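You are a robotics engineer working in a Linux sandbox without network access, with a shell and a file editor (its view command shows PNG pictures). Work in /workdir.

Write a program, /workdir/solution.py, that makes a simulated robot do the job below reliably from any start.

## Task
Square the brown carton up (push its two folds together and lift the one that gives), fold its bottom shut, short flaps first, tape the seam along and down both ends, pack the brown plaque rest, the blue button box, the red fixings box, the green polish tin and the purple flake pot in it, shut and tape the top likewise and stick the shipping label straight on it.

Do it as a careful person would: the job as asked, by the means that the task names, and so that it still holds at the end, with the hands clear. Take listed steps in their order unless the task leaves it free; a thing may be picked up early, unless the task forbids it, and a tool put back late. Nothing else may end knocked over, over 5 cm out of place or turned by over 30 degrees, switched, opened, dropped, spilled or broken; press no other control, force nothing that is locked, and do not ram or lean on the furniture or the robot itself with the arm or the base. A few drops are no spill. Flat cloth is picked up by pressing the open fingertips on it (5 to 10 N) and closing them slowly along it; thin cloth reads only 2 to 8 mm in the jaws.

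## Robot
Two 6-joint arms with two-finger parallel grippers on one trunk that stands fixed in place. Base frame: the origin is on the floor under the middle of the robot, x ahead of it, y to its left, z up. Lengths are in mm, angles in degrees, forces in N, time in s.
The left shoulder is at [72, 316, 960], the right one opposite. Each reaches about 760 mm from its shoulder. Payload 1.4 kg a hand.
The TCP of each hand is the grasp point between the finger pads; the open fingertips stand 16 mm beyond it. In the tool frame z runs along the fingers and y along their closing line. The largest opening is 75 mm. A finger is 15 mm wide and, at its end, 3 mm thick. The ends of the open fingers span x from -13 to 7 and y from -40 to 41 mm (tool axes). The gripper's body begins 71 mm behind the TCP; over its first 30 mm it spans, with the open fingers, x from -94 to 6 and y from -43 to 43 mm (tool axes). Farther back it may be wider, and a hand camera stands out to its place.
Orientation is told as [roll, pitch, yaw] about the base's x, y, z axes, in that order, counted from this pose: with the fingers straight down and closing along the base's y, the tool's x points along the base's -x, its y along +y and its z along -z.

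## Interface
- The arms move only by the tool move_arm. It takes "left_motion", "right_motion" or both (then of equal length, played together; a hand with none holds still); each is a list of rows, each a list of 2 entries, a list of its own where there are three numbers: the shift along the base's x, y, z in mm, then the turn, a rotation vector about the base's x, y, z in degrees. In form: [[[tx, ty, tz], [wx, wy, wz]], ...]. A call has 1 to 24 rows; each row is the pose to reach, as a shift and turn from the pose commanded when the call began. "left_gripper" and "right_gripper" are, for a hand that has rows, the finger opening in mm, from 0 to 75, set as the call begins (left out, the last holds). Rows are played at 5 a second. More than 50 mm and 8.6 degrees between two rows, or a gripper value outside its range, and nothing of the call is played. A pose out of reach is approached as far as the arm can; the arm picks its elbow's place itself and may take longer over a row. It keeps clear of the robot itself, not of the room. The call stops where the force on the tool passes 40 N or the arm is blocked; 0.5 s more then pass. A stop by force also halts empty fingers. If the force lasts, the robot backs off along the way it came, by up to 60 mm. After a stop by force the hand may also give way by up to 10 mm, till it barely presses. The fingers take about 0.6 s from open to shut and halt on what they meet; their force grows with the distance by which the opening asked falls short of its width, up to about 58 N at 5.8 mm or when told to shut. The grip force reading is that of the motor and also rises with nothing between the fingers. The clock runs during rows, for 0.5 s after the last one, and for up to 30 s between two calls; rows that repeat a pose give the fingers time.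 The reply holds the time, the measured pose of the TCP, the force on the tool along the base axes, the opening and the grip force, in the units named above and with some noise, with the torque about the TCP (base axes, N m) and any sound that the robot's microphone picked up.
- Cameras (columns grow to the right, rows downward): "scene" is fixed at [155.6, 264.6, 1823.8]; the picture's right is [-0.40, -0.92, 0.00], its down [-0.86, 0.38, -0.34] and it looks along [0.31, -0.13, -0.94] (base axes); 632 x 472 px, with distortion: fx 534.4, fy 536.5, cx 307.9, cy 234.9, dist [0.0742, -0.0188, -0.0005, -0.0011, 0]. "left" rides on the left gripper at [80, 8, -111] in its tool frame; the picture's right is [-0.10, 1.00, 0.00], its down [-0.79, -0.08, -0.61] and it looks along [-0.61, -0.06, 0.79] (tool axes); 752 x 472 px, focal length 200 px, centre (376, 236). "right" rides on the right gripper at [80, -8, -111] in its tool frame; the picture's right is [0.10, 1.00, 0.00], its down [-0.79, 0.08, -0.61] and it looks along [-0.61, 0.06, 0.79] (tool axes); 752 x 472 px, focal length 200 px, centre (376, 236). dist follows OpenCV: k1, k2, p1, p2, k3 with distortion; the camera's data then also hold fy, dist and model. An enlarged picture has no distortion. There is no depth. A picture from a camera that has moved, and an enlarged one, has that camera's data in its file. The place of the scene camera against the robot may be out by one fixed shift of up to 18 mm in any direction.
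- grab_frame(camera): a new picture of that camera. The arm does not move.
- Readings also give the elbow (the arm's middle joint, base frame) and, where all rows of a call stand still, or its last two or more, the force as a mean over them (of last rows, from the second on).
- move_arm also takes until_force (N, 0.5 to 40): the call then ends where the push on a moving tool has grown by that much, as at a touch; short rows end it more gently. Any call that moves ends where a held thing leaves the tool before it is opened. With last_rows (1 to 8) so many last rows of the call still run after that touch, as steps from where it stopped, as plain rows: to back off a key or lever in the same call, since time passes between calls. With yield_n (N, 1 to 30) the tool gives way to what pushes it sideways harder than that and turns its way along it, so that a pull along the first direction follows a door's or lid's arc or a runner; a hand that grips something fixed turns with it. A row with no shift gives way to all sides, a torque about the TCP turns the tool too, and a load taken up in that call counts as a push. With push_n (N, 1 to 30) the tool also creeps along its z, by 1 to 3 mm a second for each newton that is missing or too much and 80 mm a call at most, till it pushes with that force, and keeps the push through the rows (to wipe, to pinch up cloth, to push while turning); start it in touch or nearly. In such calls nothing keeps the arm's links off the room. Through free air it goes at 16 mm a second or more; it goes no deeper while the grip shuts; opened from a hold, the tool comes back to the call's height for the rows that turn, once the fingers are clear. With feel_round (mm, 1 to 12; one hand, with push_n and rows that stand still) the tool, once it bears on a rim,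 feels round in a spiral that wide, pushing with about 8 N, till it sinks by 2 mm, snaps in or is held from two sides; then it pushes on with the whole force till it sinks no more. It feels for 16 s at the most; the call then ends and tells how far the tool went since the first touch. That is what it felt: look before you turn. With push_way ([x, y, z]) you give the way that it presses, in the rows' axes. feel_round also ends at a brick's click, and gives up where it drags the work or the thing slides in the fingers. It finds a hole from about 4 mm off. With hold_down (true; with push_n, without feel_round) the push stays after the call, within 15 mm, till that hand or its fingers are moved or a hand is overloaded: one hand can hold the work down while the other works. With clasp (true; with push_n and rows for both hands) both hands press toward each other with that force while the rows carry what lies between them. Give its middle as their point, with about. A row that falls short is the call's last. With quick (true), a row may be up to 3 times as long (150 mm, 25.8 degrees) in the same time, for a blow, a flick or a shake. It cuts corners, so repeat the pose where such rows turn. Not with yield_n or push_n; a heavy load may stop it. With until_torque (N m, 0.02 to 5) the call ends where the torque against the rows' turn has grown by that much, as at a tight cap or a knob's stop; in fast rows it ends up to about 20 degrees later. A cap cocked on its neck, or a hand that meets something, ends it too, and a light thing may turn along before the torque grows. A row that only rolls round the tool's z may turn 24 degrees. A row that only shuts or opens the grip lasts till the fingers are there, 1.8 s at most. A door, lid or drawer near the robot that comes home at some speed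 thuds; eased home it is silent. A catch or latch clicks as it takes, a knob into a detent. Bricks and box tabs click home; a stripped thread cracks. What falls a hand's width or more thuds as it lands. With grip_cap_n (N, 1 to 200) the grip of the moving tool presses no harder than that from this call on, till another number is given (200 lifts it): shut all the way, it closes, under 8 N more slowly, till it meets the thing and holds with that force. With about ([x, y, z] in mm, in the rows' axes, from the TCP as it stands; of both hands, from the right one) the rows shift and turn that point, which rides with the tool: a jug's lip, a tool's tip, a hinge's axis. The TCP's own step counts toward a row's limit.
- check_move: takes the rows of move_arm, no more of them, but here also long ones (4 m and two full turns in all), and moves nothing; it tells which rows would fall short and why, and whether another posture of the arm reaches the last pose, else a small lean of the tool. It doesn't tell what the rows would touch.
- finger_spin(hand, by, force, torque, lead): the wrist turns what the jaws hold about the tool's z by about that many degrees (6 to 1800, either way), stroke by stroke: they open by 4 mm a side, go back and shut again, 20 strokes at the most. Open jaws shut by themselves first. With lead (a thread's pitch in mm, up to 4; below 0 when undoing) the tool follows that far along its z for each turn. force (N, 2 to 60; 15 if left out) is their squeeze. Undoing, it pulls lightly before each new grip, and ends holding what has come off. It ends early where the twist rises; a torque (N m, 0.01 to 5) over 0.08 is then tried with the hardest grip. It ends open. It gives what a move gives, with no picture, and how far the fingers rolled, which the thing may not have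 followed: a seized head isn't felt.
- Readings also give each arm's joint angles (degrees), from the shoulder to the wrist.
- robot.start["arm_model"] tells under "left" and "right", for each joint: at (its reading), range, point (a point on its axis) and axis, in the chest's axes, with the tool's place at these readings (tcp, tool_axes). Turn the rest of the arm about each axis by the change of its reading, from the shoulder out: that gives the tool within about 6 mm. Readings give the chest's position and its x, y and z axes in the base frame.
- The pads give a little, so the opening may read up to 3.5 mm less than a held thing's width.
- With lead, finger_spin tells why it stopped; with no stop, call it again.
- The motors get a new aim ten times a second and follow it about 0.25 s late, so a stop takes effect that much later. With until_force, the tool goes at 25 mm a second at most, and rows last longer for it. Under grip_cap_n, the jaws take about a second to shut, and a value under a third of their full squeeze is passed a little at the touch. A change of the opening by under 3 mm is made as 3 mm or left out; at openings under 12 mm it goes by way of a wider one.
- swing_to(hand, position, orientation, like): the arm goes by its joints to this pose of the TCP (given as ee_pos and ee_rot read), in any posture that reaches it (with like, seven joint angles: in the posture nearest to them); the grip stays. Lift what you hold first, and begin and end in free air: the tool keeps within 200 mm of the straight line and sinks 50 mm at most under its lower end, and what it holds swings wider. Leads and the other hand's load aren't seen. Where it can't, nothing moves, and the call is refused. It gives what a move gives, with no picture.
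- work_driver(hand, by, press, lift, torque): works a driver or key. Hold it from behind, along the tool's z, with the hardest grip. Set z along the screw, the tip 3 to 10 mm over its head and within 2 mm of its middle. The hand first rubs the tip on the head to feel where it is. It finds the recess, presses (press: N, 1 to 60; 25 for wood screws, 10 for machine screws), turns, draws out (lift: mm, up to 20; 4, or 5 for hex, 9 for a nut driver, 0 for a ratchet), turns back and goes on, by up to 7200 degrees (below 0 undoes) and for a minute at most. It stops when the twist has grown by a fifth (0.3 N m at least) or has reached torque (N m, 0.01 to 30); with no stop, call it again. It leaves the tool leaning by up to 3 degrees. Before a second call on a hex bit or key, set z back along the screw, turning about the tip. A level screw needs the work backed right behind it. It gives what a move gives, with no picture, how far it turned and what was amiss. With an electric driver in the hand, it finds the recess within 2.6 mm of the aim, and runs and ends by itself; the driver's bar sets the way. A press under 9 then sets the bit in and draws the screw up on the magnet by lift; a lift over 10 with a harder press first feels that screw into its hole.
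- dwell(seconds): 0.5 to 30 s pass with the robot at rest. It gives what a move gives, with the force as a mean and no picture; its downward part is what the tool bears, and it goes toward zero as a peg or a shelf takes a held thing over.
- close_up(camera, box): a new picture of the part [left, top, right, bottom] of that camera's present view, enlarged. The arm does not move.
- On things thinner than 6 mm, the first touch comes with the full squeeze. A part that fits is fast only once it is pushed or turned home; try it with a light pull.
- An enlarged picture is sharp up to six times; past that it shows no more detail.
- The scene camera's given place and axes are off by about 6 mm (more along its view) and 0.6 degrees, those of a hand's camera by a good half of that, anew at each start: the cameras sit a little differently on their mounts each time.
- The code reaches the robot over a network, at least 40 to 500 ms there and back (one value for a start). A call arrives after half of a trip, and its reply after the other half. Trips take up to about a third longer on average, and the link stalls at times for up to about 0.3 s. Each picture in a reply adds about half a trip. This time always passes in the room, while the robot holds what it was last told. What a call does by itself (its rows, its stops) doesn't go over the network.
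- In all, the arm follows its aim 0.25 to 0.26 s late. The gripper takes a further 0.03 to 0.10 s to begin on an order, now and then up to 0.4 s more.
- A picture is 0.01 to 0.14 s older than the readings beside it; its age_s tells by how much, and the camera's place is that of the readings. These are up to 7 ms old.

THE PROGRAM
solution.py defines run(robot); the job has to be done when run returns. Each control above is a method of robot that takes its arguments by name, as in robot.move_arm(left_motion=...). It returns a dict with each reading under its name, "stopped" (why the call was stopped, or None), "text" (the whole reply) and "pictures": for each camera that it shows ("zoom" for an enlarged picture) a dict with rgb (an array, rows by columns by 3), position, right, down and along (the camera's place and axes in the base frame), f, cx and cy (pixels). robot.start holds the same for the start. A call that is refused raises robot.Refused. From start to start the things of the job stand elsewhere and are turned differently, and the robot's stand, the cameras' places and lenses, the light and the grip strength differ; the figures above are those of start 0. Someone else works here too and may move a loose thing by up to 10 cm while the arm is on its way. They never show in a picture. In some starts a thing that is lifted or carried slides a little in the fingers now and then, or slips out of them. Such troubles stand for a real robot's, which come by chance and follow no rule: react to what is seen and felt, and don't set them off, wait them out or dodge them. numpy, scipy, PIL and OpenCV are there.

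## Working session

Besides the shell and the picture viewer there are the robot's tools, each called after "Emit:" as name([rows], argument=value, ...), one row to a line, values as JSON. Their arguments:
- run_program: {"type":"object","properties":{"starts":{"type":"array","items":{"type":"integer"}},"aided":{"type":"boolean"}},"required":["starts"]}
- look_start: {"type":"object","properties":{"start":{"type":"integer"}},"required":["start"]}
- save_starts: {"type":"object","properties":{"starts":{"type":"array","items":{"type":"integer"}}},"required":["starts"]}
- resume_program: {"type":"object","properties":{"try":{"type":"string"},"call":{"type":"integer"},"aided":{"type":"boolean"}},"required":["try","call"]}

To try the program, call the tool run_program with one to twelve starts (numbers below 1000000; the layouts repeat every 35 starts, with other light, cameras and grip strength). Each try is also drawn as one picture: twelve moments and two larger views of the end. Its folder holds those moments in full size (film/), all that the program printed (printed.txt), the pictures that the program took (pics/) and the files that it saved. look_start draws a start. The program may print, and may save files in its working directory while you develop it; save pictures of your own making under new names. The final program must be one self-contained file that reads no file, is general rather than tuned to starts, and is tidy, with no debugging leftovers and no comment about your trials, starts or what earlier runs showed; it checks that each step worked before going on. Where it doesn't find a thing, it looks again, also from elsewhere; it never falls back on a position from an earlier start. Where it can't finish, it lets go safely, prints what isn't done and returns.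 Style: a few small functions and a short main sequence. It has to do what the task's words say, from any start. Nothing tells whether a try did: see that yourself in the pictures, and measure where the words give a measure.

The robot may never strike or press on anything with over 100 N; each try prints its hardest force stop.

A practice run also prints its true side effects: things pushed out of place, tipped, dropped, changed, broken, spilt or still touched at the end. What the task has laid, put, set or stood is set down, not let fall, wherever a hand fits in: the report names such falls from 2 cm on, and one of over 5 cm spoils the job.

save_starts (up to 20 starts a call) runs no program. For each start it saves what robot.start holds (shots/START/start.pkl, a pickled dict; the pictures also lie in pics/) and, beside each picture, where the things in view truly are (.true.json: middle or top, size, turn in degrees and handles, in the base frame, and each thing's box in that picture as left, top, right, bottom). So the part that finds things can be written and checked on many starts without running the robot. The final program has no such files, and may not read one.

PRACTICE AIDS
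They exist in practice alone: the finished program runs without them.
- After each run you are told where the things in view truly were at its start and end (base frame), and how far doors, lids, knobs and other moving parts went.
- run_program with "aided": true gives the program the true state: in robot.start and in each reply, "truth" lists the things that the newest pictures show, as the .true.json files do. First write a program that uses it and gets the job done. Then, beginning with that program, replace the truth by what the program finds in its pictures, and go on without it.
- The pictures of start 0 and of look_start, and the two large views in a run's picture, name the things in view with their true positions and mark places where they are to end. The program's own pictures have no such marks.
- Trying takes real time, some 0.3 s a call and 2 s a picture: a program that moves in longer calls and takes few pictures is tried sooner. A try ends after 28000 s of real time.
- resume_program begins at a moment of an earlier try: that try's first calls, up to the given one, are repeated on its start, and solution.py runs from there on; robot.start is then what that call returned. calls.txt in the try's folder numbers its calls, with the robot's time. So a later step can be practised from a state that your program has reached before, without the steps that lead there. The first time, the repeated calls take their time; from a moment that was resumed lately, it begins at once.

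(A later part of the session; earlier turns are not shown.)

```bash
cd /workdir/dev; cat src/4_steps.py
```

```text
# ---------------------------------------------------------------- the bench

class Bench:
    """Where the things of the job were last seen, and where the carton is worked on."""

    def __init__(self, rig):
        views = survey(rig)
        points = adjust(rig, views)

        def find(faces, guess, reach, twist):
            for view in views:
                view.eye, view.axes = rig.camera_pose(view.camera, view.joints, rig.errors[view.camera])
            return fit([overhead(views, faces[0][0][0, 2])], faces, guess, reach, twist)[0]

        self.carton = find(FLAT_CARTON, Place(450, 0, 0), 200, 40)
        x, y, z = ((points - self.carton.at()) @ self.carton.axes).T
        rig.table = rig.table + (np.median(z[(abs(x) < 130) & (abs(y) < 200)]) - 13.5) * Z
        self.board = find(PACKING_BOARD, Place(470, -380, 0), 200, 20)
        self.gun = find(GUN, self.board, 200, 40)
        self.label = find(label_shape(LABEL_HEIGHT), self.board, 150, 15)
        self.items = {item: find(item_shape(item), Place(480, 400, 0), 320, 90 * (item.outline is rectangle)) for item in ITEMS}
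        self.plan()

    def plan(self):
        edge = max(self.board.at(-170, 140)[1], self.board.at(170, 140)[1], self.gun.at(39, 10)[1] + 52)
        nearest = min(place.at(*corner)[1] for item, place in self.items.items() for corner in item_shape(item)[0][0])
        self.spot = Place(np.clip(self.board.at(-170, 140)[0] + 18, 410, 440), max(edge + 220, min(nearest - 240, 0)), 0)
        self.taping = Place(self.spot.x, max(edge + 120, -55), -77)
        self.flat = Place(self.spot.x, edge + 245, 0)


def see_carton(rig, bench, shapes, guess=None):
    guess = guess or bench.carton
    stand_back(rig, bench.spot.y)
    state, bench.carton = locate(rig, "carton", shapes, guess)
    return state


# ---------------------------------------------------------------- squaring up

def finger(hand, lean, yaw=0):
    """Fingers that lean in from the hand's own side."""
    return pointing(yaw, 0, -SIDE[hand] * lean)


def drag_flat(rig, start, goal):
    def press(hand, place, height, force=0):
        return place.aim((0, 130 * SIDE[hand], height), place.axes.T @ DOWN, -force * Z)

    rig.both(press, [(start, 130), (start, 25)], grip=0)
    rig.both(press, [(start, 10, 4), (goal, 10, 4), (goal, 16)], step=10)
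    rig.both(press, [(goal, 130)])


def left_fold(base, shear, force=0):
    y, z = np.interp(shear, (45, 75, 110), (122, 117, 135)), np.interp(shear, (45, 75), (1, 30))
    return base.aim((0, y, z), finger("left", np.interp(shear, (70, 110), (28, 50))), -force * Y)


def prise(rig, base):
    """Pushes the two folds together and lifts the right one as it gives. `base` is the wall on the table."""
    def at_fold(hand, shear, force=0, away=0, up=0):
        along, out = vec(0, -cos(shear), sin(shear)), vec(0, -sin(shear), -cos(shear))
        fold, share = WIDTH * along - LENGTH / 2 * Y, np.interp(shear, (30, 90), (0, 1))
        point = fold + (1 - share) * vec(0, -5, -6) + share * (6 * out - 16 * along + 3 * Z)
        aim = base.aim(point, finger("right", np.interp(shear, (20, 90), (0, 15))), force * unit(122 * Y - fold))
        aim = aim if hand == "right" else left_fold(base, min(shear, 52), force)
        return aim._replace(point=aim.point + vec(0, SIDE[hand] * away, up))

    rig.both(at_fold, [(2, 0, 11, 120), (2, 0, 11, 40)], grip=0)
    rig.both(at_fold, [(2, 0, 11, 4), (2,), (2, 8), (5, 16), (6, 26), (8, 26)], step=12)
    rig.both(at_fold, [(12, 22), (20, 14), (30, 9), (45, 6), (60, 5), (75, 4)], step=20)
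    rig.both(at_fold, [(60,), (45,), (30,), (20,), (15, 0, 15, 10), (15, 0, 15, 110)])


def overbend(rig, base, shear, goal, seconds):
    """Takes the raised fold between two fingers and bends the walls well past square, so that they spring back to it."""
    def top_fold(place, angle, push=0, press=0, away=0):
        y = np.interp(angle, (60, 90, 110), (42, 31, 24)) - LENGTH / 2 - WIDTH * cos(angle)
        return place.aim((0, y - away, WIDTH * sin(angle) + 7 + away), finger("right", np.interp(angle, (110, 150), (30, 0))),
                         push * Y - press * Z, TIP + 20 * Y)

    stop = left_fold(base, shear)
    rig.grip("right", 40)
    rig.move([stop._replace(point=stop.point + vec(0, y, z)) for y, z in ((40, 150), (12, 10), (0, 0))],
             [top_fold(base, shear, away=away) for away in (70, 25, 0)])
    stages = [(base, angle) for angle in (45, 60, 75) if angle > shear] + [(goal, angle) for angle in (90, 100, 110)]
    rig.move([left_fold(place, angle, 3) for place, angle in stages],
             [top_fold(place, angle, 3, np.interp(angle, (90, 110), (3, 10))) for place, angle in stages], step=25)
    rig.move(rig.shifted("left", vec(0, 40, 20), vec(0, 90, 60), vec(0, 170, 130)), [top_fold(goal, 115, 0, 8)])
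    rig.move(right=[top_fold(goal, 125, 0, 4), top_fold(goal, 135, 0, 10)], step=15)
    rig.wait(seconds)
    rig.move(right=[top_fold(goal, angle, away=away) for angle, away in ((120, 0), (110, 0), (100, 0), (90, 8), (80, 15), (75, 50))],
             step=20)


SHEARS = {shear: lying(standing(FLAP, shear=shear), FLAP + DEPTH / 2, shear) for shear in range(10, 110, 8)}
SHEARS[2] = [(corners - WIDTH / 2 * Y, None) for corners, _ in FLAT_CARTON]


def square_up(rig, bench):
    guess, shear = bench.carton.moved(y=WIDTH / 2), 2
    for attempt in range(9):
        shear = see_carton(rig, bench, SHEARS, guess)
        guess, flat = bench.carton, bench.carton.moved(y=-WIDTH / 2)
        if shear > 80:
            return
        if shear > 10:
            guess = bench.spot
            overbend(rig, bench.carton, shear, guess, 5 if shear < 50 else 12)
        elif flat.near(bench.flat, 14, 5):
            prise(rig, bench.carton)
        else:
            drag_flat(rig, flat, bench.flat)
            guess = bench.flat.moved(y=WIDTH / 2)
    raise Failed("the carton does not stay square")


# ---------------------------------------------------------------- moving the carton

BOTTOM_UP, UPRIGHT = FLAP, 5


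def tip_forward(rig, start, hold, goal, set_down):
    """Clasps the short walls at `hold` (x, z), gives the carton a quarter turn and stands it on the goal."""
    def clasp(hand, place, point, pitch, spread, force=8, away=0):
        s = SIDE[hand]
        return place.aim((point[0], s * (LENGTH / 2 + CARD + away), point[1]), pointing(90 * s, -spread, s * pitch),
                         -s * force * Y, TIP_EDGE)

    spread = np.interp(set_down[1], (80, 130), (24, 45))
    rig.both(clasp, [(start, hold + (0, 60), -50, 50, 0, 60), (start, hold, -68, 50, 0, 25)], grip=44)
    rig.both(clasp, [(start, hold, -68, 50, 0), (start, hold, -68, 50)], step=15, rest=2)
    rig.both(clasp, [(start, hold + (0, 40), -68, 50), (goal, (0, 205), -53, 48), (goal, (set_down[0], 200), -23, 42),
                     (goal, set_down + (0, 30), 22, spread)], step=25)
    rig.both(clasp, [(goal, set_down, 22, spread)], step=10, rest=2)
    rig.both(clasp, [(goal, set_down, 22, spread, 0), (goal, set_down + (0, 8), 22, spread, 0, 20)], step=15)
    rig.both(clasp, [(goal, set_down + (0, 70), 10, 45, 0, 55)])


def slide(rig, floor, half, way):
    """Pinches two opposite walls, `half` from the middle, and leads the carton along the way."""
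    def pinch(hand, place, force=0, away=0, up=0):
        s = SIDE[hand]
        aim = place.aim((0, s * (half + CARD + away), max(88, floor + 35) + up), DOWN, -s * force * Y)
        return aim._replace(axes=finger(hand, 47, .7 * place.yaw + 15 * s))

    rig.both(pinch, [(way[0], 0, 50, 60), (way[0], 0, 20)], grip=0)
    rig.both(pinch, [(way[0],)] + [(place, 5) for place in way] + [(way[-1],)], step=18)
    rig.both(pinch, [(way[-1], 0, 20), (way[-1], 0, 50, 60)])


def bring(rig, bench, floor, flaps, goal):
    """Slides and turns the standing carton to the goal, an eighth of a turn at a time."""
    for _ in range(7):
        start = bench.carton
        if start.near(goal, 12, 4):
            return
        error = goal.yaw - start.yaw
        first = wrap(start.yaw + 8 * np.sign(error), 90) - 8 * np.sign(error)
        last = np.clip(first + error, -45, 45)
        pivot = bench.spot if abs(error) > 10 else start
        end = goal if last == first + error else pivot
        way = [start._replace(yaw=first)] + [pivot._replace(yaw=yaw) for yaw in np.linspace(first, last, 5)]
        slide(rig, floor, (LENGTH if abs(wrap(start.yaw - first, 180)) < 45 else WIDTH) / 2, way + [end._replace(yaw=last)])
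        see_carton(rig, bench, {flaps: standing(floor, flaps)}, end._replace(yaw=start.yaw + last - first))
    raise Failed("the carton cannot be slid into place")


def turn_over(rig, bench, before, after, hold, set_down):
    for _ in range(3):
        tip_forward(rig, bench.carton, vec(*hold), bench.spot, vec(*set_down))
        if see_carton(rig, bench, {False: before, True: after}, bench.spot):
            return
    raise Failed("the carton cannot be turned over")


def stand_bottom_up(rig, bench):
    turn_over(rig, bench, SHEARS[90], standing(BOTTOM_UP), (0, 138), (50, 136))


def stand_upright(rig, bench):
    on_its_side = lying(standing(UPRIGHT), UPRIGHT + DEPTH / 2)
    bring(rig, bench, BOTTOM_UP, SHUT, bench.spot)
    turn_over(rig, bench, standing(BOTTOM_UP, SHUT), on_its_side, (-15, 145), (10, 103))
    turn_over(rig, bench, on_its_side, standing(UPRIGHT), (-24, 138), (50, 79))


# ---------------------------------------------------------------- flaps and tape

def at_flap(hand, place, hinge, axes, angle, force, away, radius):
    inward = -SIDE[hand] * Y
    along, out = inward * sin(angle) + Z * cos(angle), Z * sin(angle) - inward * cos(angle)
    point = hinge[1] * Z - hinge[0] * inward + radius * along + (CARD + away) * out
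    return place._replace(yaw=wrap(place.yaw, 90)).aim(point, axes, -force * out, TIP_EDGE)


def fold_short_flaps(rig, bench, floor):
    """Bends both short flaps far in, so that they spring back to about level."""
    def flap(hand, angle, force=0, away=0):
        axes = pointing(-90 * SIDE[hand], np.interp(angle, (0, 90, 135, 160), (60, 45, 30, 10)))
        return at_flap(hand, bench.carton, (LENGTH / 2, floor + DEPTH), axes, angle, force, away, 57)

    for _ in range(3):
        rig.both(flap, [(-20, 0, 50), (-20, 0, 10)], grip=0)
        rig.both(flap, [(0,), (22, 2), (45, 3), (68, 3), (90, 3), (110, 3), (130, 3), (147, 3)], step=20)
        rig.wait(22)
        rig.both(flap, [(110,), (85,), (70, 0, 30), (30, 0, 70)])
        if see_carton(rig, bench, {angle: standing(floor, (angle, 0)) for angle in (0, 50, 85)}) == 85:
            return
    raise Failed("the short flaps do not stay folded")


def holding(seam, top, y=-8, up=0, force=11, against=0):
    return seam.aim((-10, y, top + 2 + up), finger("left", 58, 5), vec(against, 0, -force))


def fold_long_flaps(rig, bench, floor):
    """Shuts both long flaps and leaves the left finger on the seam."""
    def flap(hand, angle, force=0, away=0):
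        return at_flap(hand, bench.carton, (WIDTH / 2, floor + DEPTH + 2), finger(hand, 58, 12 * SIDE[hand]), angle, force, away, 57)

    seam, top = bench.carton.moved(yaw=90), floor + DEPTH + 4
    rig.both(flap, [(0, 0, 60), (0, 0, 15)], grip=0)
    rig.both(flap, [(0,), (22, 3), (45, 3), (68, 3), (90, 6)], step=20)
    rig.wait(8)
    rig.move([holding(seam, top, 25, 8, 0), holding(seam, top, -8, 8, 0), holding(seam, top)], step=12)
    rig.move(right=rig.shifted("right", vec(0, -15, 30), vec(0, -80, 70)) + [watching("right", seam.y)], rest=1)


GUN_GRIP, GUN_HAND = vec(-55, -18, 0), pointing(0, 14)
GUN_WEIGHT, ROLLER = (3.7, (vec(35, -5, 0) - GUN_GRIP) @ GUN_HAND), (vec(142, -47, 0) - GUN_GRIP) @ GUN_HAND


def at_gun(place, up=0):
    return place.aim(GUN_GRIP + (GUN_HEIGHT + up) * Z, GUN_HAND, at=ZERO)


def take_gun(rig, bench):
    place = bench.gun
    for _ in range(5):
        rig.move(right=[at_gun(place, 170)], grip=55, rest=1)
        guess, place = place, locate(rig, "tape gun", {"lying": GUN}, place, ["right"], twist=30)[1]
        if place.near(guess, 20, 10):
            rig.move(right=[at_gun(place, 50), at_gun(place)], step=25, rest=1)
            if 15 < rig.grip("right", 0) < 28:
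                rig.load["right"] = GUN_WEIGHT
                return rig.move(right=[at_gun(place, 10), at_gun(place, 200)], step=30)
            rig.grip("right", 55)
    raise Failed("the tape gun cannot be gripped")


def return_gun(rig, bench):
    rig.swing(right=at_gun(bench.gun, 200))
    rig.move(right=[at_gun(bench.gun, 25)])
    rig.move(right=[at_gun(bench.gun, 2)], step=8)
    rig.load["right"] = 0, ZERO
    rig.move(right=[at_gun(bench.gun)], rest=1)
    rig.grip("right", 55)
    rig.move(right=[at_gun(bench.gun, 170)])


def run_tape(rig, seam, top):
    """Rolls one strip up the far wall, along the seam and down the near wall, and cuts it."""
    def roller(x, z, slope, force=ZERO, place=seam):
        return place.aim((x, 0, top + z), turn(90 * X) @ turn(-slope * Z) @ GUN_HAND, force, ROLLER)

    def roll(held_at, stages, step):
        rig.move([holding(seam, top, held_at, against=-stage[3][0] if stage[3:] else 0) for stage in stages],
                 [roller(*stage) for stage in stages], step=step)

    wall, edge = LENGTH / 2 + 15, LENGTH / 2 - 8
    beside = roller(110, 45, 48, place=seam.moved(0, -170, -20))
    rig.swing(right=beside)
    rig.move(right=[roller(wall + 20, 40, 60)])
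    roll(-8, [(wall + 17, -50, 73)], 15)
    roll(-8, [(wall, -50, 73, -7 * X), (wall, -10, 68, -7 * X)], 5)
    roll(-8, [(wall + 3, -10, 68), (wall + 3, 18, 60), (edge, 20, 55), (edge, 12, 55, -6 * Z), (50, 12, 52, -6 * Z)], 9)
    rig.move([holding(seam, top, y, 25, 0) for y in (-3, 50)] + [holding(seam, top, 50)], step=15)
    roll(50, [(-edge, 12, 45, -6 * Z), (-edge, 18, 45), (-wall - 5, 18, 38), (-wall - 5, -14, 38)], 10)
    rig.heard = ""
    roll(50, [(-wall, -14, 38, 8 * X), (-wall, -60, 38, 8 * X), (-wall, -60, 49, 8 * X), (-wall, -60, 60, 8 * X)], 5)
    roll(50, [(-wall - 22, -60, 60), (-wall - 22, 30, 55)], 15)
    rig.move(rig.shifted("left", vec(0, 10, 40), vec(0, 100, 80)), [roller(-80, 45, 50), beside])


def shut_and_tape(rig, bench, floor):
    bring(rig, bench, floor, OPEN, bench.spot)
    fold_short_flaps(rig, bench, floor)
    bring(rig, bench, floor, (85, 0), bench.taping)
    shapes = {angle: standing(floor, (90, angle)) for angle in (0, 50, 90)}
    for _ in range(3):
        fold_long_flaps(rig, bench, floor)
        angle, bench.carton = locate(rig, "carton", shapes, bench.carton, ["right"])
        if angle == 90:
            take_gun(rig, bench)
            run_tape(rig, bench.carton.moved(yaw=90), floor + DEPTH + 4)
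            return_gun(rig, bench)
        else:
            rig.move(rig.shifted("left", vec(0, 100, 100)))
        if see_carton(rig, bench, shapes) == 90:
            return
    raise Failed("the tape does not hold the flaps")


def shut_bottom(rig, bench):
    shut_and_tape(rig, bench, BOTTOM_UP)


def shut_top(rig, bench):
    shut_and_tape(rig, bench, UPRIGHT)
```

```bash
cd /workdir/dev; cat src/5_pack.py src/9_main.py harness.py mk.py ed.py; cat ../L
```

```text
# ---------------------------------------------------------------- packing

GRIP_DEPTH = 5


def spread_flaps(rig, carton):
    """Bends the short flaps outward to let a hand in."""
    def flap(hand, angle, up=0):
        point = (0, SIDE[hand] * (LENGTH / 2 - 4 + 55 * sin(angle)), UPRIGHT + DEPTH + 55 * cos(angle) + up)
        return carton.aim(point, finger(hand, 10))

    rig.both(flap, [(-45, 80), (-45,)], grip=0)
    rig.both(flap, [(0,), (30,), (60,), (85,)], step=20, rest=5)
    rig.both(flap, [(30, 10), (30, 90)])


def packing_tilt(item):
    return np.interp(item.length, (43, 62, 100, 130), (34, 38, 25, 20))


def way_in(tilt):
    """Where along the carton a hand with this tilt fits between the walls."""
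    return -5 - 1.75 * tilt


def grasp_for(rig, carton, item, place, yaws):
    """A grasp within reach and clear of the carton, tilted as nearly as may be as for packing; or None."""
    bulges = vec((-95, 45, -60), (-95, -45, -60), (100, 20, -130), (100, -10, -130)) - TIP
    for tilt in sorted(range(0, 46, 3), key=lambda tilt: abs(tilt - packing_tilt(item))):
        for lean in (0, 7, -7):
            for yaw in yaws:
                aim = Aim(place.at(z=BOARD + GRIP_DEPTH + abs(lean) / 3), pointing(yaw, tilt, lean))
                if rig.room("left", aim) > 1 and (aim.point + bulges @ aim.axes.T)[:, 1].min() > carton.y + 170:
                    return aim


def bearing(place):
    return np.degrees(np.arctan2(place.y - 300, place.x - 60))


def draw_nearer(rig, item, place, distance):
    def press(back, up, force=0):
        yaw = bearing(place)
        tilt = np.interp(np.hypot(place.x - 60, place.y - 300) - back, (480, 720), (20, 62))
        return Place(place.x, place.y, yaw).aim((-back, 0, BOARD + item.height + up), pointing(0, tilt), -force * Z, TIP_EDGE)

    rig.move([press(0, 70), press(0, 15)], grip=30)
    rig.move([press(0, 0, 4), press(distance, 0, 4), press(distance, 15)], step=10)


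def take_item(rig, bench, item):
    place = bench.items[item]
    for _ in range(7):
        eye = Place(place.x, place.y, bearing(place))
        rig.move([eye.aim((-60, 0, 230), pointing(0, np.interp(np.hypot(eye.x - 60, eye.y - 300), (450, 720), (0, 45))))],
                 grip=min(item.width + 24, 75), rest=1)
        oblong = item.outline is rectangle
        place = bench.items[item] = locate(rig, item.name, {0: item_shape(item)}, place, ["left"], twist=90 * oblong)[1]

        def grasp(back):
            yaws = place.yaw + vec(0, 180) if oblong else bearing(place) + vec(0, -30, 30, -60, -90)
            return grasp_for(rig, bench.carton, item, place._replace(yaw=bearing(place)).moved(-back), yaws)

        aim = grasp(0)
        if not aim:
            draw_nearer(rig, item, place, next((back + 15 for back in range(10, 250, 10) if grasp(back)), 50))
            continue
        rig.move([aim._replace(point=aim.point + up * Z) for up in (190, 60)])
        rig.move([aim], step=20, rest=1)
        if abs(rig.grip("left", 0, 15) - item.width) < 7:
            return
        rig.grip("left", 75)
        rig.move(rig.shifted("left", 190 * Z))
    raise Failed(f"the {item.name} cannot be gripped")


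def put_item(rig, carton, item, row, follower):
    """Sets the item down where the hand fits in, and slides it along its row to make room for the follower."""
    def inside(x, y, up, lean=max(row / 5, 0)):
        tilt = max((way_in(0) - y) / (way_in(0) - way_in(1)), 6)
        return carton.aim((x, y, 2 * CARD + GRIP_DEPTH + up), pointing(-90, tilt, lean))

    entry = way_in(packing_tilt(item))
    end = way_in(packing_tilt(follower)) + (follower.length + item.length) / 2 + 7 if follower else entry
    rig.move(rig.shifted("left", 30 * Z, 210 * Z))
    rig.swing(left=inside(row / 3, entry, 225))
    rig.move([inside(row / 3, entry, 100), inside(row, entry, 50)], step=30)
    rig.move([inside(row, entry, 0), inside(row, end, 0)], step=10, rest=1)
    rig.grip("left", item.width + 9)
    rig.move([inside(row, end, 45), inside(row / 3, end, 100), inside(row / 3, end, 225)], step=30)


def pack(rig, bench):
    plaque, blue, red, tin, pot = ITEMS
    reach = {item: np.hypot(place.x - 60, place.y - 300) for item, place in bench.items.items()}
    order = [plaque, tin, pot, red, blue] if reach[plaque] < reach[blue] else [blue, pot, tin, plaque, red]
    rows = {item: 38 if item in (plaque, red) else -24 for item in ITEMS}
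    bring(rig, bench, UPRIGHT, OPEN, bench.spot)
    spread_flaps(rig, bench.carton)
    see_carton(rig, bench, {0: standing(UPRIGHT, (-25, 0))})
    for i, item in enumerate(order):
        take_item(rig, bench, item)
        put_item(rig, bench.carton, item, rows[item], next((other for other in order[i + 1:] if rows[other] == rows[item]), None))
        see_carton(rig, bench, {0: standing(UPRIGHT, (-25, 0))})


# ---------------------------------------------------------------- the label

def take_label(rig, bench):
    def at_end(x, z):
        return bench.label.aim((x, 0, LABEL_HEIGHT + z), pointing(-90, 0, 57))

    rig.swing(right=at_end(-70, 110), grip=24, rest=1)
    bench.label = locate(rig, "label", {0: label_shape(LABEL_HEIGHT)}, bench.label, ["right"])[1]
    rig.move(right=[at_end(-90, 50), at_end(-78, 6)], rest=1)
    rig.move(right=[at_end(-41, 6)], step=10, rest=1)
    rig.grip("right", 0)
    rig.move(right=[at_end(x, z) for x, z in ((-41, 15), (-38, 35), (-30, 60), (-40, 100), (-60, 140))], step=6)


def stick_label(rig, bench):
    def hang(x, z):
        return goal.aim((x, 0, top + z), pointing(-90, 0, 65))

    def dab(x, z=2, force=6, y=0):
        return goal.aim((x, y, top + z), finger("left", 50), -force * Z)

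    goal, top = bench.carton.moved(yaw=90).moved(y=-43), UPRIGHT + DEPTH + 4
    take_label(rig, bench)
    rig.move([dab(40, 60, 0, 110)], rig.shifted("right", 30 * Z) + [hang(-35, 150), hang(-35, 90)], rest=1)
    rig.move(right=[hang(-33, 65), hang(-33, 45), hang(-37, 25), hang(-41, 10)], step=6)
    rig.move([dab(20, 30, 0), dab(20)], step=15, rest=2)
    rig.move(right=[hang(-41, 14)], grip=12, rest=3)
    rig.move(right=[hang(-75, 20)], step=6)
    rig.move(right=[hang(-120, 60)])
    for last, x in ((20, -5), (-5, -28), (-28, -48), (-48, 45)):
        rig.move([dab(last, 22, 0), dab(x, 22, 0), dab(x)], step=15, rest=1)
    rig.move([dab(45, 25, 0), dab(40, 60, 0, 110)])
    stand_back(rig, bench.spot.y)


STEPS = [("square the carton up", square_up), ("stand it bottom up", stand_bottom_up), ("shut and tape its bottom", shut_bottom),
         ("stand it upright", stand_upright), ("pack it", pack), ("shut and tape its top", shut_top), ("label it", stick_label)]


def run(robot):
    rig = Rig(robot)
    bench = Bench(rig)
    for _, step in STEPS:
        step(rig, bench)
import sys,os,pickle,time,traceback,copy
np.set_printoptions(precision=1,suppress=True,linewidth=170)
sys.stdout=open('log.txt','w',buffering=1)
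H=dict(n=0,truth={},fresh={},t0=time.time(),seen={})
_call=Rig.call; _look=Rig.look; _best=best_fit; _locate=locate
def call(s,c,**k):
    H['n']+=1; r=_call(s,c,**k); H['t']=s.reply.get('time',0)
    notes=[l[:170] for l in r.get('text','').split('\n') if not l.startswith(('left_','right_','time','chest')) and 'joints allow' not in l and 'stops so far' not in l] if c not in('grab_frame','close_up') else []
    if notes: print('  NOTE',H['n'],notes)
    if c in('move_arm','dwell'): print('    .',H['n'],'t%.0f'%H['t'],[f.name+':%d'%f.lineno for f in traceback.extract_stack() if f.name not in('call','play','move','both','swing','grip','wait','roll')][-1],*['%s %s e%s F%s w%.0f'%(h[0],s.where(h,s.aim[h].at).round().astype(int),(s.where(h,s.aim[h].at)-s.aim[h].point).round().astype(int),np.round(s.reply[h+'_wrist_force']).astype(int),s.width(h)) for h in SIDE if h+'_motion' in k])
    if r.get('truth') and c in('grab_frame','close_up'): H['fresh']={x['name'].replace('brown carton ','').replace('brown carton','carton'):x for x in r['truth']}; H['truth'].update(H['fresh']); H['seen'].update(H['fresh'])
    return r
def look(s,cam,points=None):
    v=_look(s,cam,points); v.n=H['n']; v.truth=H['fresh']; os.makedirs('pk',exist_ok=True)
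    d=dict(v.__dict__); d['rgb']=cv2.imencode('.png',d['rgb'])[1]; pickle.dump(d,open('pk/%03d_%s.pkl'%(H['n'],cam),'wb')); return v
def locate(rig,name,*a,**k): H['name']=name; H['seen']={}; return _locate(rig,name,*a,**k)
def best_fit(views,shapes,guess,reach,twist):
    t=time.process_time(); r=_best(views,shapes,guess,reach,twist); T=H['seen']; out=''
    pickle.dump(([v.n for v in views],shapes,tuple(guess),reach,twist,r[0],tuple(r[1]),r[2],H['name']),open('pk/%03d.fit'%H['n'],'wb'))
    if H['name']=='carton' and T:
        for a,b in (('left wall','right wall'),('carton','back wall')):
            if a in T and b in T: out=' true %s'%((vec(*T[a]['centre'])+T[b]['centre'])/2).astype(int)
        if 'carton' in T: out+=' yaw %d tilt %d'%(T['carton']['yaw'],T['carton']['tilt'])
        out+=' '+' '.join('%s%d'%(''.join(w[0] for w in n.split()[:2]),x['now']) for n,x in sorted(T.items()) if 'now' in x and n not in('left wall','back wall'))
    else: out=''.join(' true %s yaw %s tilt %s'%(x.get('centre'),x['yaw'],x.get('tilt')) for n,x in T.items() if H['name'] in n and 'feeder' not in n)
    print('SEE',H['n'],'t%.0f'%H['t'],H['name'],r[0],vec(*r[1]),'off',vec(*r[1])-guess,'s%.2f cpu%.0f'%(r[2],time.process_time()-t)+out); return r
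Rig.call=call; Rig.look=look
def keep(rig,bench,label):
    d={k:v for k,v in rig.__dict__.items() if k not in('robot','reply','wide')}; d['aim']={h:tuple(a) for h,a in rig.aim.items()}; d['wide']={c:v.__dict__ for c,v in rig.wide.items()}
    b={k:tuple(v) for k,v in bench.__dict__.items() if isinstance(v,Place)}
    pickle.dump((d,b,[tuple(p) for p in bench.items.values()],{k:v for k,v in rig.reply.items() if k!='pictures'}),open('state_%d.pkl'%H['n'],'wb')); print('==',H['n'],'t%.0f'%H['t'],'real %.0f'%(time.time()-H['t0']),label)
def resumed(robot,run,n):
    d,b,items,reply=pickle.load(open(f'/workdir/runs/{run}/state_{n}.pkl','rb')); rig=Rig.__new__(Rig); rig.__dict__=d; rig.robot=robot; rig.reply=reply; H['n']=n; H['t']=reply['time']
    rig.aim={h:Aim(*a) for h,a in d['aim'].items()}
    for c,x in list(d['wide'].items()): rig.wide[c]=View.__new__(View); rig.wide[c].__dict__=x
    bench=Bench.__new__(Bench); bench.__dict__={k:Place(*v) for k,v in b.items()}; bench.items={i:Place(*p) for i,p in zip(ITEMS,items)}; return rig,bench
def kept(f):
    def g(rig,bench,*a,**k): keep(rig,bench,f.__name__); return f(rig,bench,*a,**k)
    return g
for _n in 'turn_over bring fold_short_flaps fold_long_flaps take_gun return_gun take_item'.split(): globals()[_n]=kept(globals()[_n])
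STEPS=[(a,kept(f)) for a,f in STEPS]
def rest_of(rig,bench,first,last=99):
    for _,f in STEPS[first:last]: f(rig,bench)
    keep(rig,bench,'end')
"""mk.py [harness file]: build solution.py (plus dev/lib.py for offline use)"""
import glob,sys
src=''.join(open(f).read() for f in sorted(glob.glob('/workdir/dev/src/*.py'))).rstrip()+'\n'
open('/workdir/dev/lib.py','w').write(src)
if len(sys.argv)>1: src+='\n\n'+open('/workdir/dev/harness.py').read()+'\n'+(sys.stdin.read() if sys.argv[1]=='-' else '')
open('/workdir/solution.py','w').write(src)
import glob,sys
def ed(*pairs):
    for a,b in zip(pairs[::2],pairs[1::2]):
        fs=[f for f in glob.glob('/workdir/dev/src/*.py') if a in open(f).read()]
        if len(fs)!=1 or open(fs[0]).read().count(a)!=1: print('NO UNIQUE MATCH',len(fs),a[:70]); continue
        s=open(fs[0]).read(); open(fs[0],'w').write(s.replace(a,b))
#!/bin/bash
# ./L [grep pattern]: logs of the last run
n=$(ls /workdir/runs | tail -1 | cut -c1-3)
for d in $(ls -dv /workdir/runs/${n}_*); do echo "## $(basename $d)"; grep -E "${1:-.}" $d/log.txt; done; date +%T
```

View /workdir/start0/pics/000_scene.png

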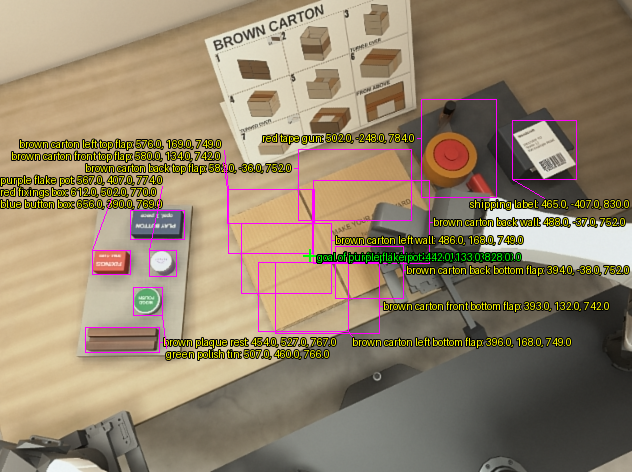

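```bash
cd /workdir; ls runs | tail -8; ls runs/044_start29 runs/044_start29/film; cat runs/044_start29/log.txt | tail -70 | cut -c1-200
```

```text
043_start29
043_start3
043_start33
043_start4
043_start6
044_start29
044_start33
044_start6
runs/044_start29:
calls.txt
film
film.png
log.txt
pics
pk
printed.txt
solution.py
state_40.pkl
state_77.pkl

runs/044_start29/film:
00_0s.png
01_12s.png
02_29s.png
03_45s.png
04_78s.png
05_102s.png
06_121s.png
07_147s.png
08_176s.png
09_196s.png
10_236s.png
11_249s.png
    . 1 t3 survey:491 l [483 380 200] e[ 0  0 -1] F[-3 -2 -1] w0 r [ 481 -381  200] e[-2 -1 -1] F[ 1 -1  0] w0
    . 6 t9 survey:491 l [390 383 184] e[-2 -1 -3] F[3 1 1] w0 r [ 388 -383  186] e[-3  2 -2] F[ 2 -1  1] w0
    . 9 t12 survey:491 l [408 199 165] e[ 1 -3  2] F[-3  0 -1] w0 r [ 407 -204  163] e[ 0 -1  0] F[-2  0 -1] w0
    . 12 t16 survey:491 l [417 231 191] e[-2  0 -3] F[ 2 -2  0] w0 r [ 417 -229  194] e[-2  2 -1] F[0 0 2] w0
    . 15 t19 survey:491 l [436 231 270] e[ 1  0 -2] F[ 2 -2  1] w0 r [ 433 -234  270] e[-2 -3 -2] F[2 2 1] w0
    . 18 t22 survey:491 l [417 162 503] e[3 1 2] F[-2  2 -4] w0 r [ 413 -163  503] e[-1 -2  2] F[-2 -1 -2] w0
    . 21 t29 survey:491 l [417 184 264] e[2 1 0] F[ 0 -1  1] w0 r [ 418 -185  265] e[ 2 -2  1] F[ 0 -1  2] w0
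    . 22 t30 survey:491 l [416 184 264] e[1 1 1] F[1 0 1] w0 r [ 417 -185  264] e[ 2 -2  0] F[0 1 0] w0
    . 25 t33 survey:491 l [479 191 169] e[-5  0  3] F[-5  1 -1] w0 r [ 480 -189  166] e[-3  2  0] F[-5 -2 -1] w0
    . 28 t36 survey:491 l [412 103 203] e[-2  2 -4] F[3 0 1] w0 r [ 414 -104  203] e[ 1 -3 -4] F[ 4  0 -1] w0
    . 31 t40 survey:491 l [478 134 228] e[ 0  1 -4] F[ 4  0 -1] w0 r [ 480 -132  228] e[ 2  1 -5] F[ 3  0 -1] w0
    . 34 t45 stand_back:505 l [321 288 288] e[ 1 -2 -2] F[ 0  0 -2] w0 r [ 322 -288  290] e[2 2 0] F[ 0  0 -1] w0
== 40 t45 real 121 square_up
    . 41 t78 stand_back:505 l [318 288 288] e[-2 -2 -2] F[0 2 0] w0 r [ 322 -287  291] e[2 3 1] F[2 0 2] w0
SEE 44 t78 carton 2 [415.5  93.    7.3] off [-2.3 -0.6  0.7] s1.14 cpu14 yaw -85 tilt 0 bb0 fb0 lb0 rb0
    . 45 t96 drag_flat:733 l [405 140  25] e[-5  2  0] F[0 0 2] w0 r [ 440 -119   30] e[-3  1  5] F[0 0 1] w0
    . 46 t98 drag_flat:734 l [409 131  12] e[-1  4 -4] F[ 0  0 -1] w0 r [ 415 -129   14] e[ 5  4 -2] F[2 0 0] w0
    . 47 t100 drag_flat:735 l [418 128 127] e[ 8  0 -3] F[ 1  0 -1] w0 r [ 414 -129  129] e[ 4  4 -1] F[ 1  0 -1] w0
    . 48 t102 stand_back:505 l [321 291 289] e[ 1  1 -1] F[2 0 1] w0 r [ 319 -292  291] e[-1 -2  1] F[1 0 1] w0
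SEE 51 t102 carton 2 [421.9  88.5   2.2] off [11.9  6.2  2.2] s1.33 cpu14 yaw -90 tilt 0 bb0 fb0 lb0 rb0
    . 52 t121 drag_flat:733 l [418 131  26] e[-2 -2  1] F[0 1 2] w0 r [ 425 -129   25] e[-5 -3  0] F[-3 -1  1] w0
    . 53 t123 drag_flat:734 l [410 128  12] e[ 0  1 -4] F[ 0  0 -2] w0 r [ 414 -132   14] e[ 4  1 -2] F[ 4  2 -1] w0
    . 54 t124 drag_flat:735 l [416 125 126] e[ 6 -3 -4] F[ 1  0 -1] w0 r [ 413 -130  127] e[ 3  2 -3] F[ 0  0 -1] w0
    . 55 t127 stand_back:505 l [324 292 288] e[ 4  2 -2] F[2 1 1] w0 r [ 322 -292  288] e[ 2 -2 -2] F[ 2 -1  1] w0
SEE 58 t127 carton 2 [421.9  86.4   0.5] off [11.9  4.1  0.5] s1.27 cpu16 true [431 -13 747] yaw -91 tilt 0 bb0 lb0 rb0 rw2
    . 59 t147 prise:753 l [418 221  42] e[-3  2  1] F[-1  0  1] w0 r [ 422 -218   45] e[-2  1  5] F[0 0 2] w0
    . 60 t149 prise:754 l [413 194   2] e[ -8 -14   1] F[ 4 28  8] w0 r [ 421 -198   18] e[-4  9  0] F[  1 -28   1] w0
    . 61 t153 prise:755 l [418 206   4] e[-3 -1 -4] F[ 3  4 -3] w0 r [423 -80 151] e[ 0  0 -2] F[-3 -3  1] w0
    . 62 t156 prise:756 l [424 226 106] e[ 3  2 -5] F[ 1  0 -1] w0 r [ 430 -214  145] e[ 6  3 -3] F[ 0  0 -1] w0
    . 63 t159 stand_back:505 l [323 292 290] e[3 2 0] F[ 0 -1  1] w0 r [ 323 -291  290] e[ 3 -1  0] F[2 1 0] w0
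SEE 66 t159 carton 18 [423.   92.   -0.1] off [ 1.1  5.6 -0.6] s0.81 cpu14 true [430  -4 769] yaw -92 tilt 0 bb0 lb0 rb0 rw17
    . 67 t176 overbend:767 r [ 322 -291  290] e[ 2 -1  0] F[2 0 0] w40
    . 68 t179 overbend:768 l [419 218   1] e[-4  4  0] F[0 0 1] w0 r [ 419 -149   61] e[-4 -1  2] F[-1  0  2] w40
    . 69 t183 overbend:771 l [409 138  25] e[-1  3 -5] F[-1  0 -1] w0 r [409 -22 165] e[-1 16 -2] F[ 1  3 12] w41
    . 70 t186 overbend:773 l [416 302 160] e[ 6 -3  0] F[-4 -2  0] w0 r [408 -17 153] e[-2  7 -8] F[-2  2  6] w40
    . 71 t187 overbend:774 r [405  25 122] e[-5  0 -6] F[ 2 -5 23] w40
    . 72 t193 overbend:775
    . 73 t196 overbend:776 r [ 414 -177  219] e[ 4  0 -2] F[ 0  0 -1] w40
    . 74 t199 stand_back:505 l [316 288 290] e[-4 -2  0] F[3 1 1] w0 r [ 320 -292  291] e[ 0 -2  1] F[1 0 1] w40
SEE 77 t199 carton 90 [407.7 -15.2  -0.9] off [ -2.3 -15.2  -0.9] s0.77 cpu16 true [413 -26 828] yaw -93 tilt 0 bb0 lb0 rb0 rt0 rw90
== 77 t199 real 366 stand_bottom_up
== 77 t199 real 366 turn_over
    . 78 t221 tip_forward:815 l [407 135 132] e[-3  2 -6] F[0 1 1] w44 r [ 402 -163  134] e[-3  0 -4] F[ 0 -1  1] w44
    . 79 t222 tip_forward:816 l [406 105 136] e[-4 -3 -2] F[ 1 10 -1] w44 r [ 404 -133  138] e[-2  5  0] F[ -1 -10   2] w44
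    . 80 t227 tip_forward:817 l [461 108 174] e[  1 -16   8] F[-4  1  1] w44 r [ 459 -111  167] e[-1 13  1] F[-3 -1  0] w44
    . 81 t228 tip_forward:819 l [458 106 149] e[ -2 -18  13] F[0 0 3] w44 r [ 458 -111  140] e[-2 13  4] F[-1 -1  0] w44
    . 82 t230 tip_forward:820 l [463 142 145] e[ 3 -2  1] F[-4  0  0] w44 r [ 463 -141  143] e[ 3  3 -1] F[-2  1 -1] w44
    . 83 t231 tip_forward:821 l [464 178 205] e[ 4  0 -1] F[4 1 0] w44 r [ 461 -173  206] e[1 5 0] F[ 2 -1  0] w44
    . 84 t236 stand_back:505 l [318 286 290] e[-2 -4  0] F[1 2 2] w44 r [ 318 -287  292] e[-2  3  2] F[ 1 -1  2] w44
SEE 87 t236 carton False [437.1  58.6  -8.4] off [27.1 58.6 -8.4] s0.33 cpu2 true [443  33 815] yaw -100 tilt 0 bb0 lb0 lt0 rb0 rw57
    . 88 t240 locate:679 l [291 286 338] e[ 1 -4 -2] F[ 0 -2 -1] w44 r [ 292 -287  341] e[2 3 1] F[ 0  1 -2] w44
SEE 91 t240 carton False [424.  121.7   1.4] off [ 14.  121.7   1.4] s0.26 cpu5 true [443  33 815] yaw -100 tilt 0 bb0 fb0 lb0 lt0 rb0 rw57
    . 92 t248 locate:679 l [361 287 358] e[ 1 -3 -2] F[-3  0 -3] w44 r [ 359 -287  361] e[-1  3  1] F[-3  0 -2] w44
SEE 95 t248 carton False [412.3 -74.4  91.2] off [  2.3 -74.4  91.2] s0.36 cpu17 true [443  33 815] yaw -100 tilt 0 bb0 fb0 lb0 lt0 rb0 rw57
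```

```bash
cd /workdir; cat runs/027_start29/solution.py | head -50; grep -n "def clasp" -A12 dev/xlib.py; cat dev/off.py; cat dev/sh.py; cat dev/v3.py | head -30
```

```text
import sys; sys.path.insert(0,'/workdir/dev')
from xlib import *
def run(robot):
    b=Bot(robot,29); b.resume('024_start29',36)
    see=lambda l='': carton(b.look(V(430,-30,850),260,l))
    def go(L,**k): b.move(**{h:[clasp(h,*x) for x in L] for h in SIGN},**k); b.show()
    c=V(432,-97,858)
    b.move(right=b.rel('right',V(0,-60,20)))
    go([(c+Z*60,150,0,50,2),(c,110,0,25,2)],lg=75,rg=75); see()
    go([(c,110,0,0,2),(c,110,8,0,2)],step=15,hold=2); see()
    go([(c+Z*40,110,8,0,2),(V(450,0,950),125,8)],step=25); see()
    go([(V(460,0,945),155,8),(V(470,0,905),200,8)],step=25,turn=6); see()
    go([(V(470,0,876),200,8)],step=10,hold=2); see()
    go([(V(470,0,876),200,0),(V(470,0,876),200,0,40)],step=15); see(); b.mark('standing')
122:def clasp(h,c,pitch,F=0,gap=0,yaw=0,beta=32,half=123.5):
123-    v=V(cs(pitch)[1],0,cs(pitch)[0]); n=-SIGN[h]*Y; Rc=rot(Z,yaw); R=Rc@frame(n*cs(beta)[0]+v*cs(beta)[1],x=n); n=Rc@n
124-    return push(h,tip(c-(half+gap)*n,R,(7,0,16)),F*n,(7,0,16))
125-def side_R(h,tilt,yaw=0):
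126-    n=-SIGN[h]*rot(Z,yaw)@Y; return frame(n*cs(tilt)[1]-Z*cs(tilt)[0],x=-n)
127-def flap(h,c,yaw,half,a,F=0,off=0,r=60,hy=None):
128-    tilt=np.interp(a,[0,90,135,160],[60,45,30,10])
129-    n=-SIGN[h]*rot(Z,yaw)@Y; u=n*cs(a)[1]+Z*cs(a)[0]; m=-n*cs(a)[0]+Z*cs(a)[1]
130-    return push(h,tip(c-half*n+r*u+(3.5+off)*m,side_R(h,tilt,SIGN[h]*15 if hy is None else hy),(7,0,16)),-F*m)
131-def centre(T):
132-    for a,b in (('left wall','right wall'),('carton','back wall')):
133-        if a in T and b in T: return (np.array(T[a]['centre'])+T[b]['centre'])/2
134-def peek(b,h,eye,at,q0=None):
import sys,os,glob,pickle,time,types; sys.path.insert(0,'/workdir/dev')
import lib
from lib import *
from PIL import Image
from montage import montage
np.set_printoptions(precision=1,suppress=True,linewidth=170)
def loadv(f):
    v=View.__new__(View); v.__dict__=pickle.load(open(f,'rb')); v.rgb=cv2.imdecode(v.rgb,1); return v
def load(run,pat='*'): return [loadv(f) for f in sorted(glob.glob(f'/workdir/runs/{run}/pk/{pat}.pkl'))]
def surveyed(run,fresh=False):
    d=f'/workdir/runs/{run}/'; rig=Rig(types.SimpleNamespace(start=pickle.load(open(d+'start.pkl','rb')))); V=load(run)[:26]
    if fresh or not os.path.exists(d+'ba.pkl'): P=adjust(rig,V); pickle.dump((rig.errors,P),open(d+'ba.pkl','wb'))
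    rig.errors,P=pickle.load(open(d+'ba.pkl','rb'))
    for v in V: v.eye,v.axes=rig.camera_pose(v.camera,v.joints,rig.errors[v.camera])
    T={}
    for v in V: T.update(v.truth)
    return rig,V,P,T
def show(ims,cols,width=None,labels=None,name='m1'): montage([Image.fromarray(np.uint8(np.clip(i,0,255))).convert('RGB') for i in ims],f'/workdir/view/{name}.png',cols,width,labels or ['']*len(ims))
RUNS=['043_start%d'%s for s in (0,2,3,4,6,11,15,22,29,33)]
import sys,glob,os,pickle
sys.path.insert(0,'/workdir/dev')
from montage import *
# usage: sh.py [run|-] cols width [pattern...]
run=sys.argv[1]
if run=='-': run=os.path.basename(sorted(glob.glob('/workdir/runs/*'))[-1])
fs=sorted(set(f for p in (sys.argv[4:] or ['*']) for f in glob.glob(f'/workdir/runs/{run}/pk/{p}.pkl')))
montage([Image.fromarray(pickle.load(open(f,'rb'))['rgb']) for f in fs],'/workdir/view/m1.png',int(sys.argv[2]),int(sys.argv[3]) or None,[os.path.basename(f)[:-4] for f in fs])
from off import *
def tp(T,n):
    x=T[n]; p=Place(*x['centre'][:2],x['yaw'])
    if n=='carton': p=p.moved(85,0,90)
    if n in('packing board','shipping label'): p=p.moved(0,0,90)
    return p
def draw(v,faces,p,col=(0,255,0)):
    im=v.rgb.copy()
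    for c,_ in faces: cv2.polylines(im,[np.int32(v.pixels(c@p.axes.T+p.at())*16)],True,col,1,cv2.LINE_AA,4)
    return im
if __name__=='__main__':
  for r in RUNS[int(sys.argv[1])::2]:
    rig,V,P,T=surveyed(r); rig.table=rig.table-3*Z
    for v in V: v.eye=v.eye+3*Z
    res=[]; t=time.time(); o=overhead(V,12); oi=overhead(V,42)
    jobs=[('carton',FLAT_CARTON,o,Place(450,20,0),200,35),('packing board',PACKING_BOARD,o,Place(470,-380,0),200,20)]+[(i.name,item_shape(i),oi,Place(470,420,0),300,90*(i.outline is rectangle)) for i in ITEMS]
    for n,f,ov,g,re,tw in jobs:
        p,s=fit([ov],f,g,re,tw); W=[v for v in V if v.shows(v.pixels(p.at(0,0,20)))][::2]; p2,s2=fit(W,f,p,7,min(tw,5)); res.append((n,p,s,p2,s2))
        if n=='packing board': jobs+=[('red tape gun',GUN,overhead(V,65),p.moved(0,85),120,30),('shipping label',LABEL,overhead(V,90),p.moved(-45,-72),60,10)]
    A=np.array([x[3][:2] for x in res]); B=np.array([tp(T,x[0])[:2] for x in res]); a=(A-A.mean(0))@[1,1j]; b=(B-B.mean(0))@[1,1j]; ro=np.exp(1j*np.angle((a*b.conj()).sum())); dy=np.degrees(np.angle(ro))
    print(r,'t %.0f'%(time.time()-t),'shift',A.mean(0)-B.mean(0),'yaw %.1f'%dy)
    for (n,p,s,p2,s2),e in zip(res,a-b*ro): print('   %-8s %.2f %.2f  d %5.1f %5.1f  e %5.1f %5.1f %5.1f'%(n[:8],s,s2,p.x-p2.x,p.y-p2.y,e.real,e.imag,wrap(p2.yaw-dy-tp(T,n).yaw,180)))
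```

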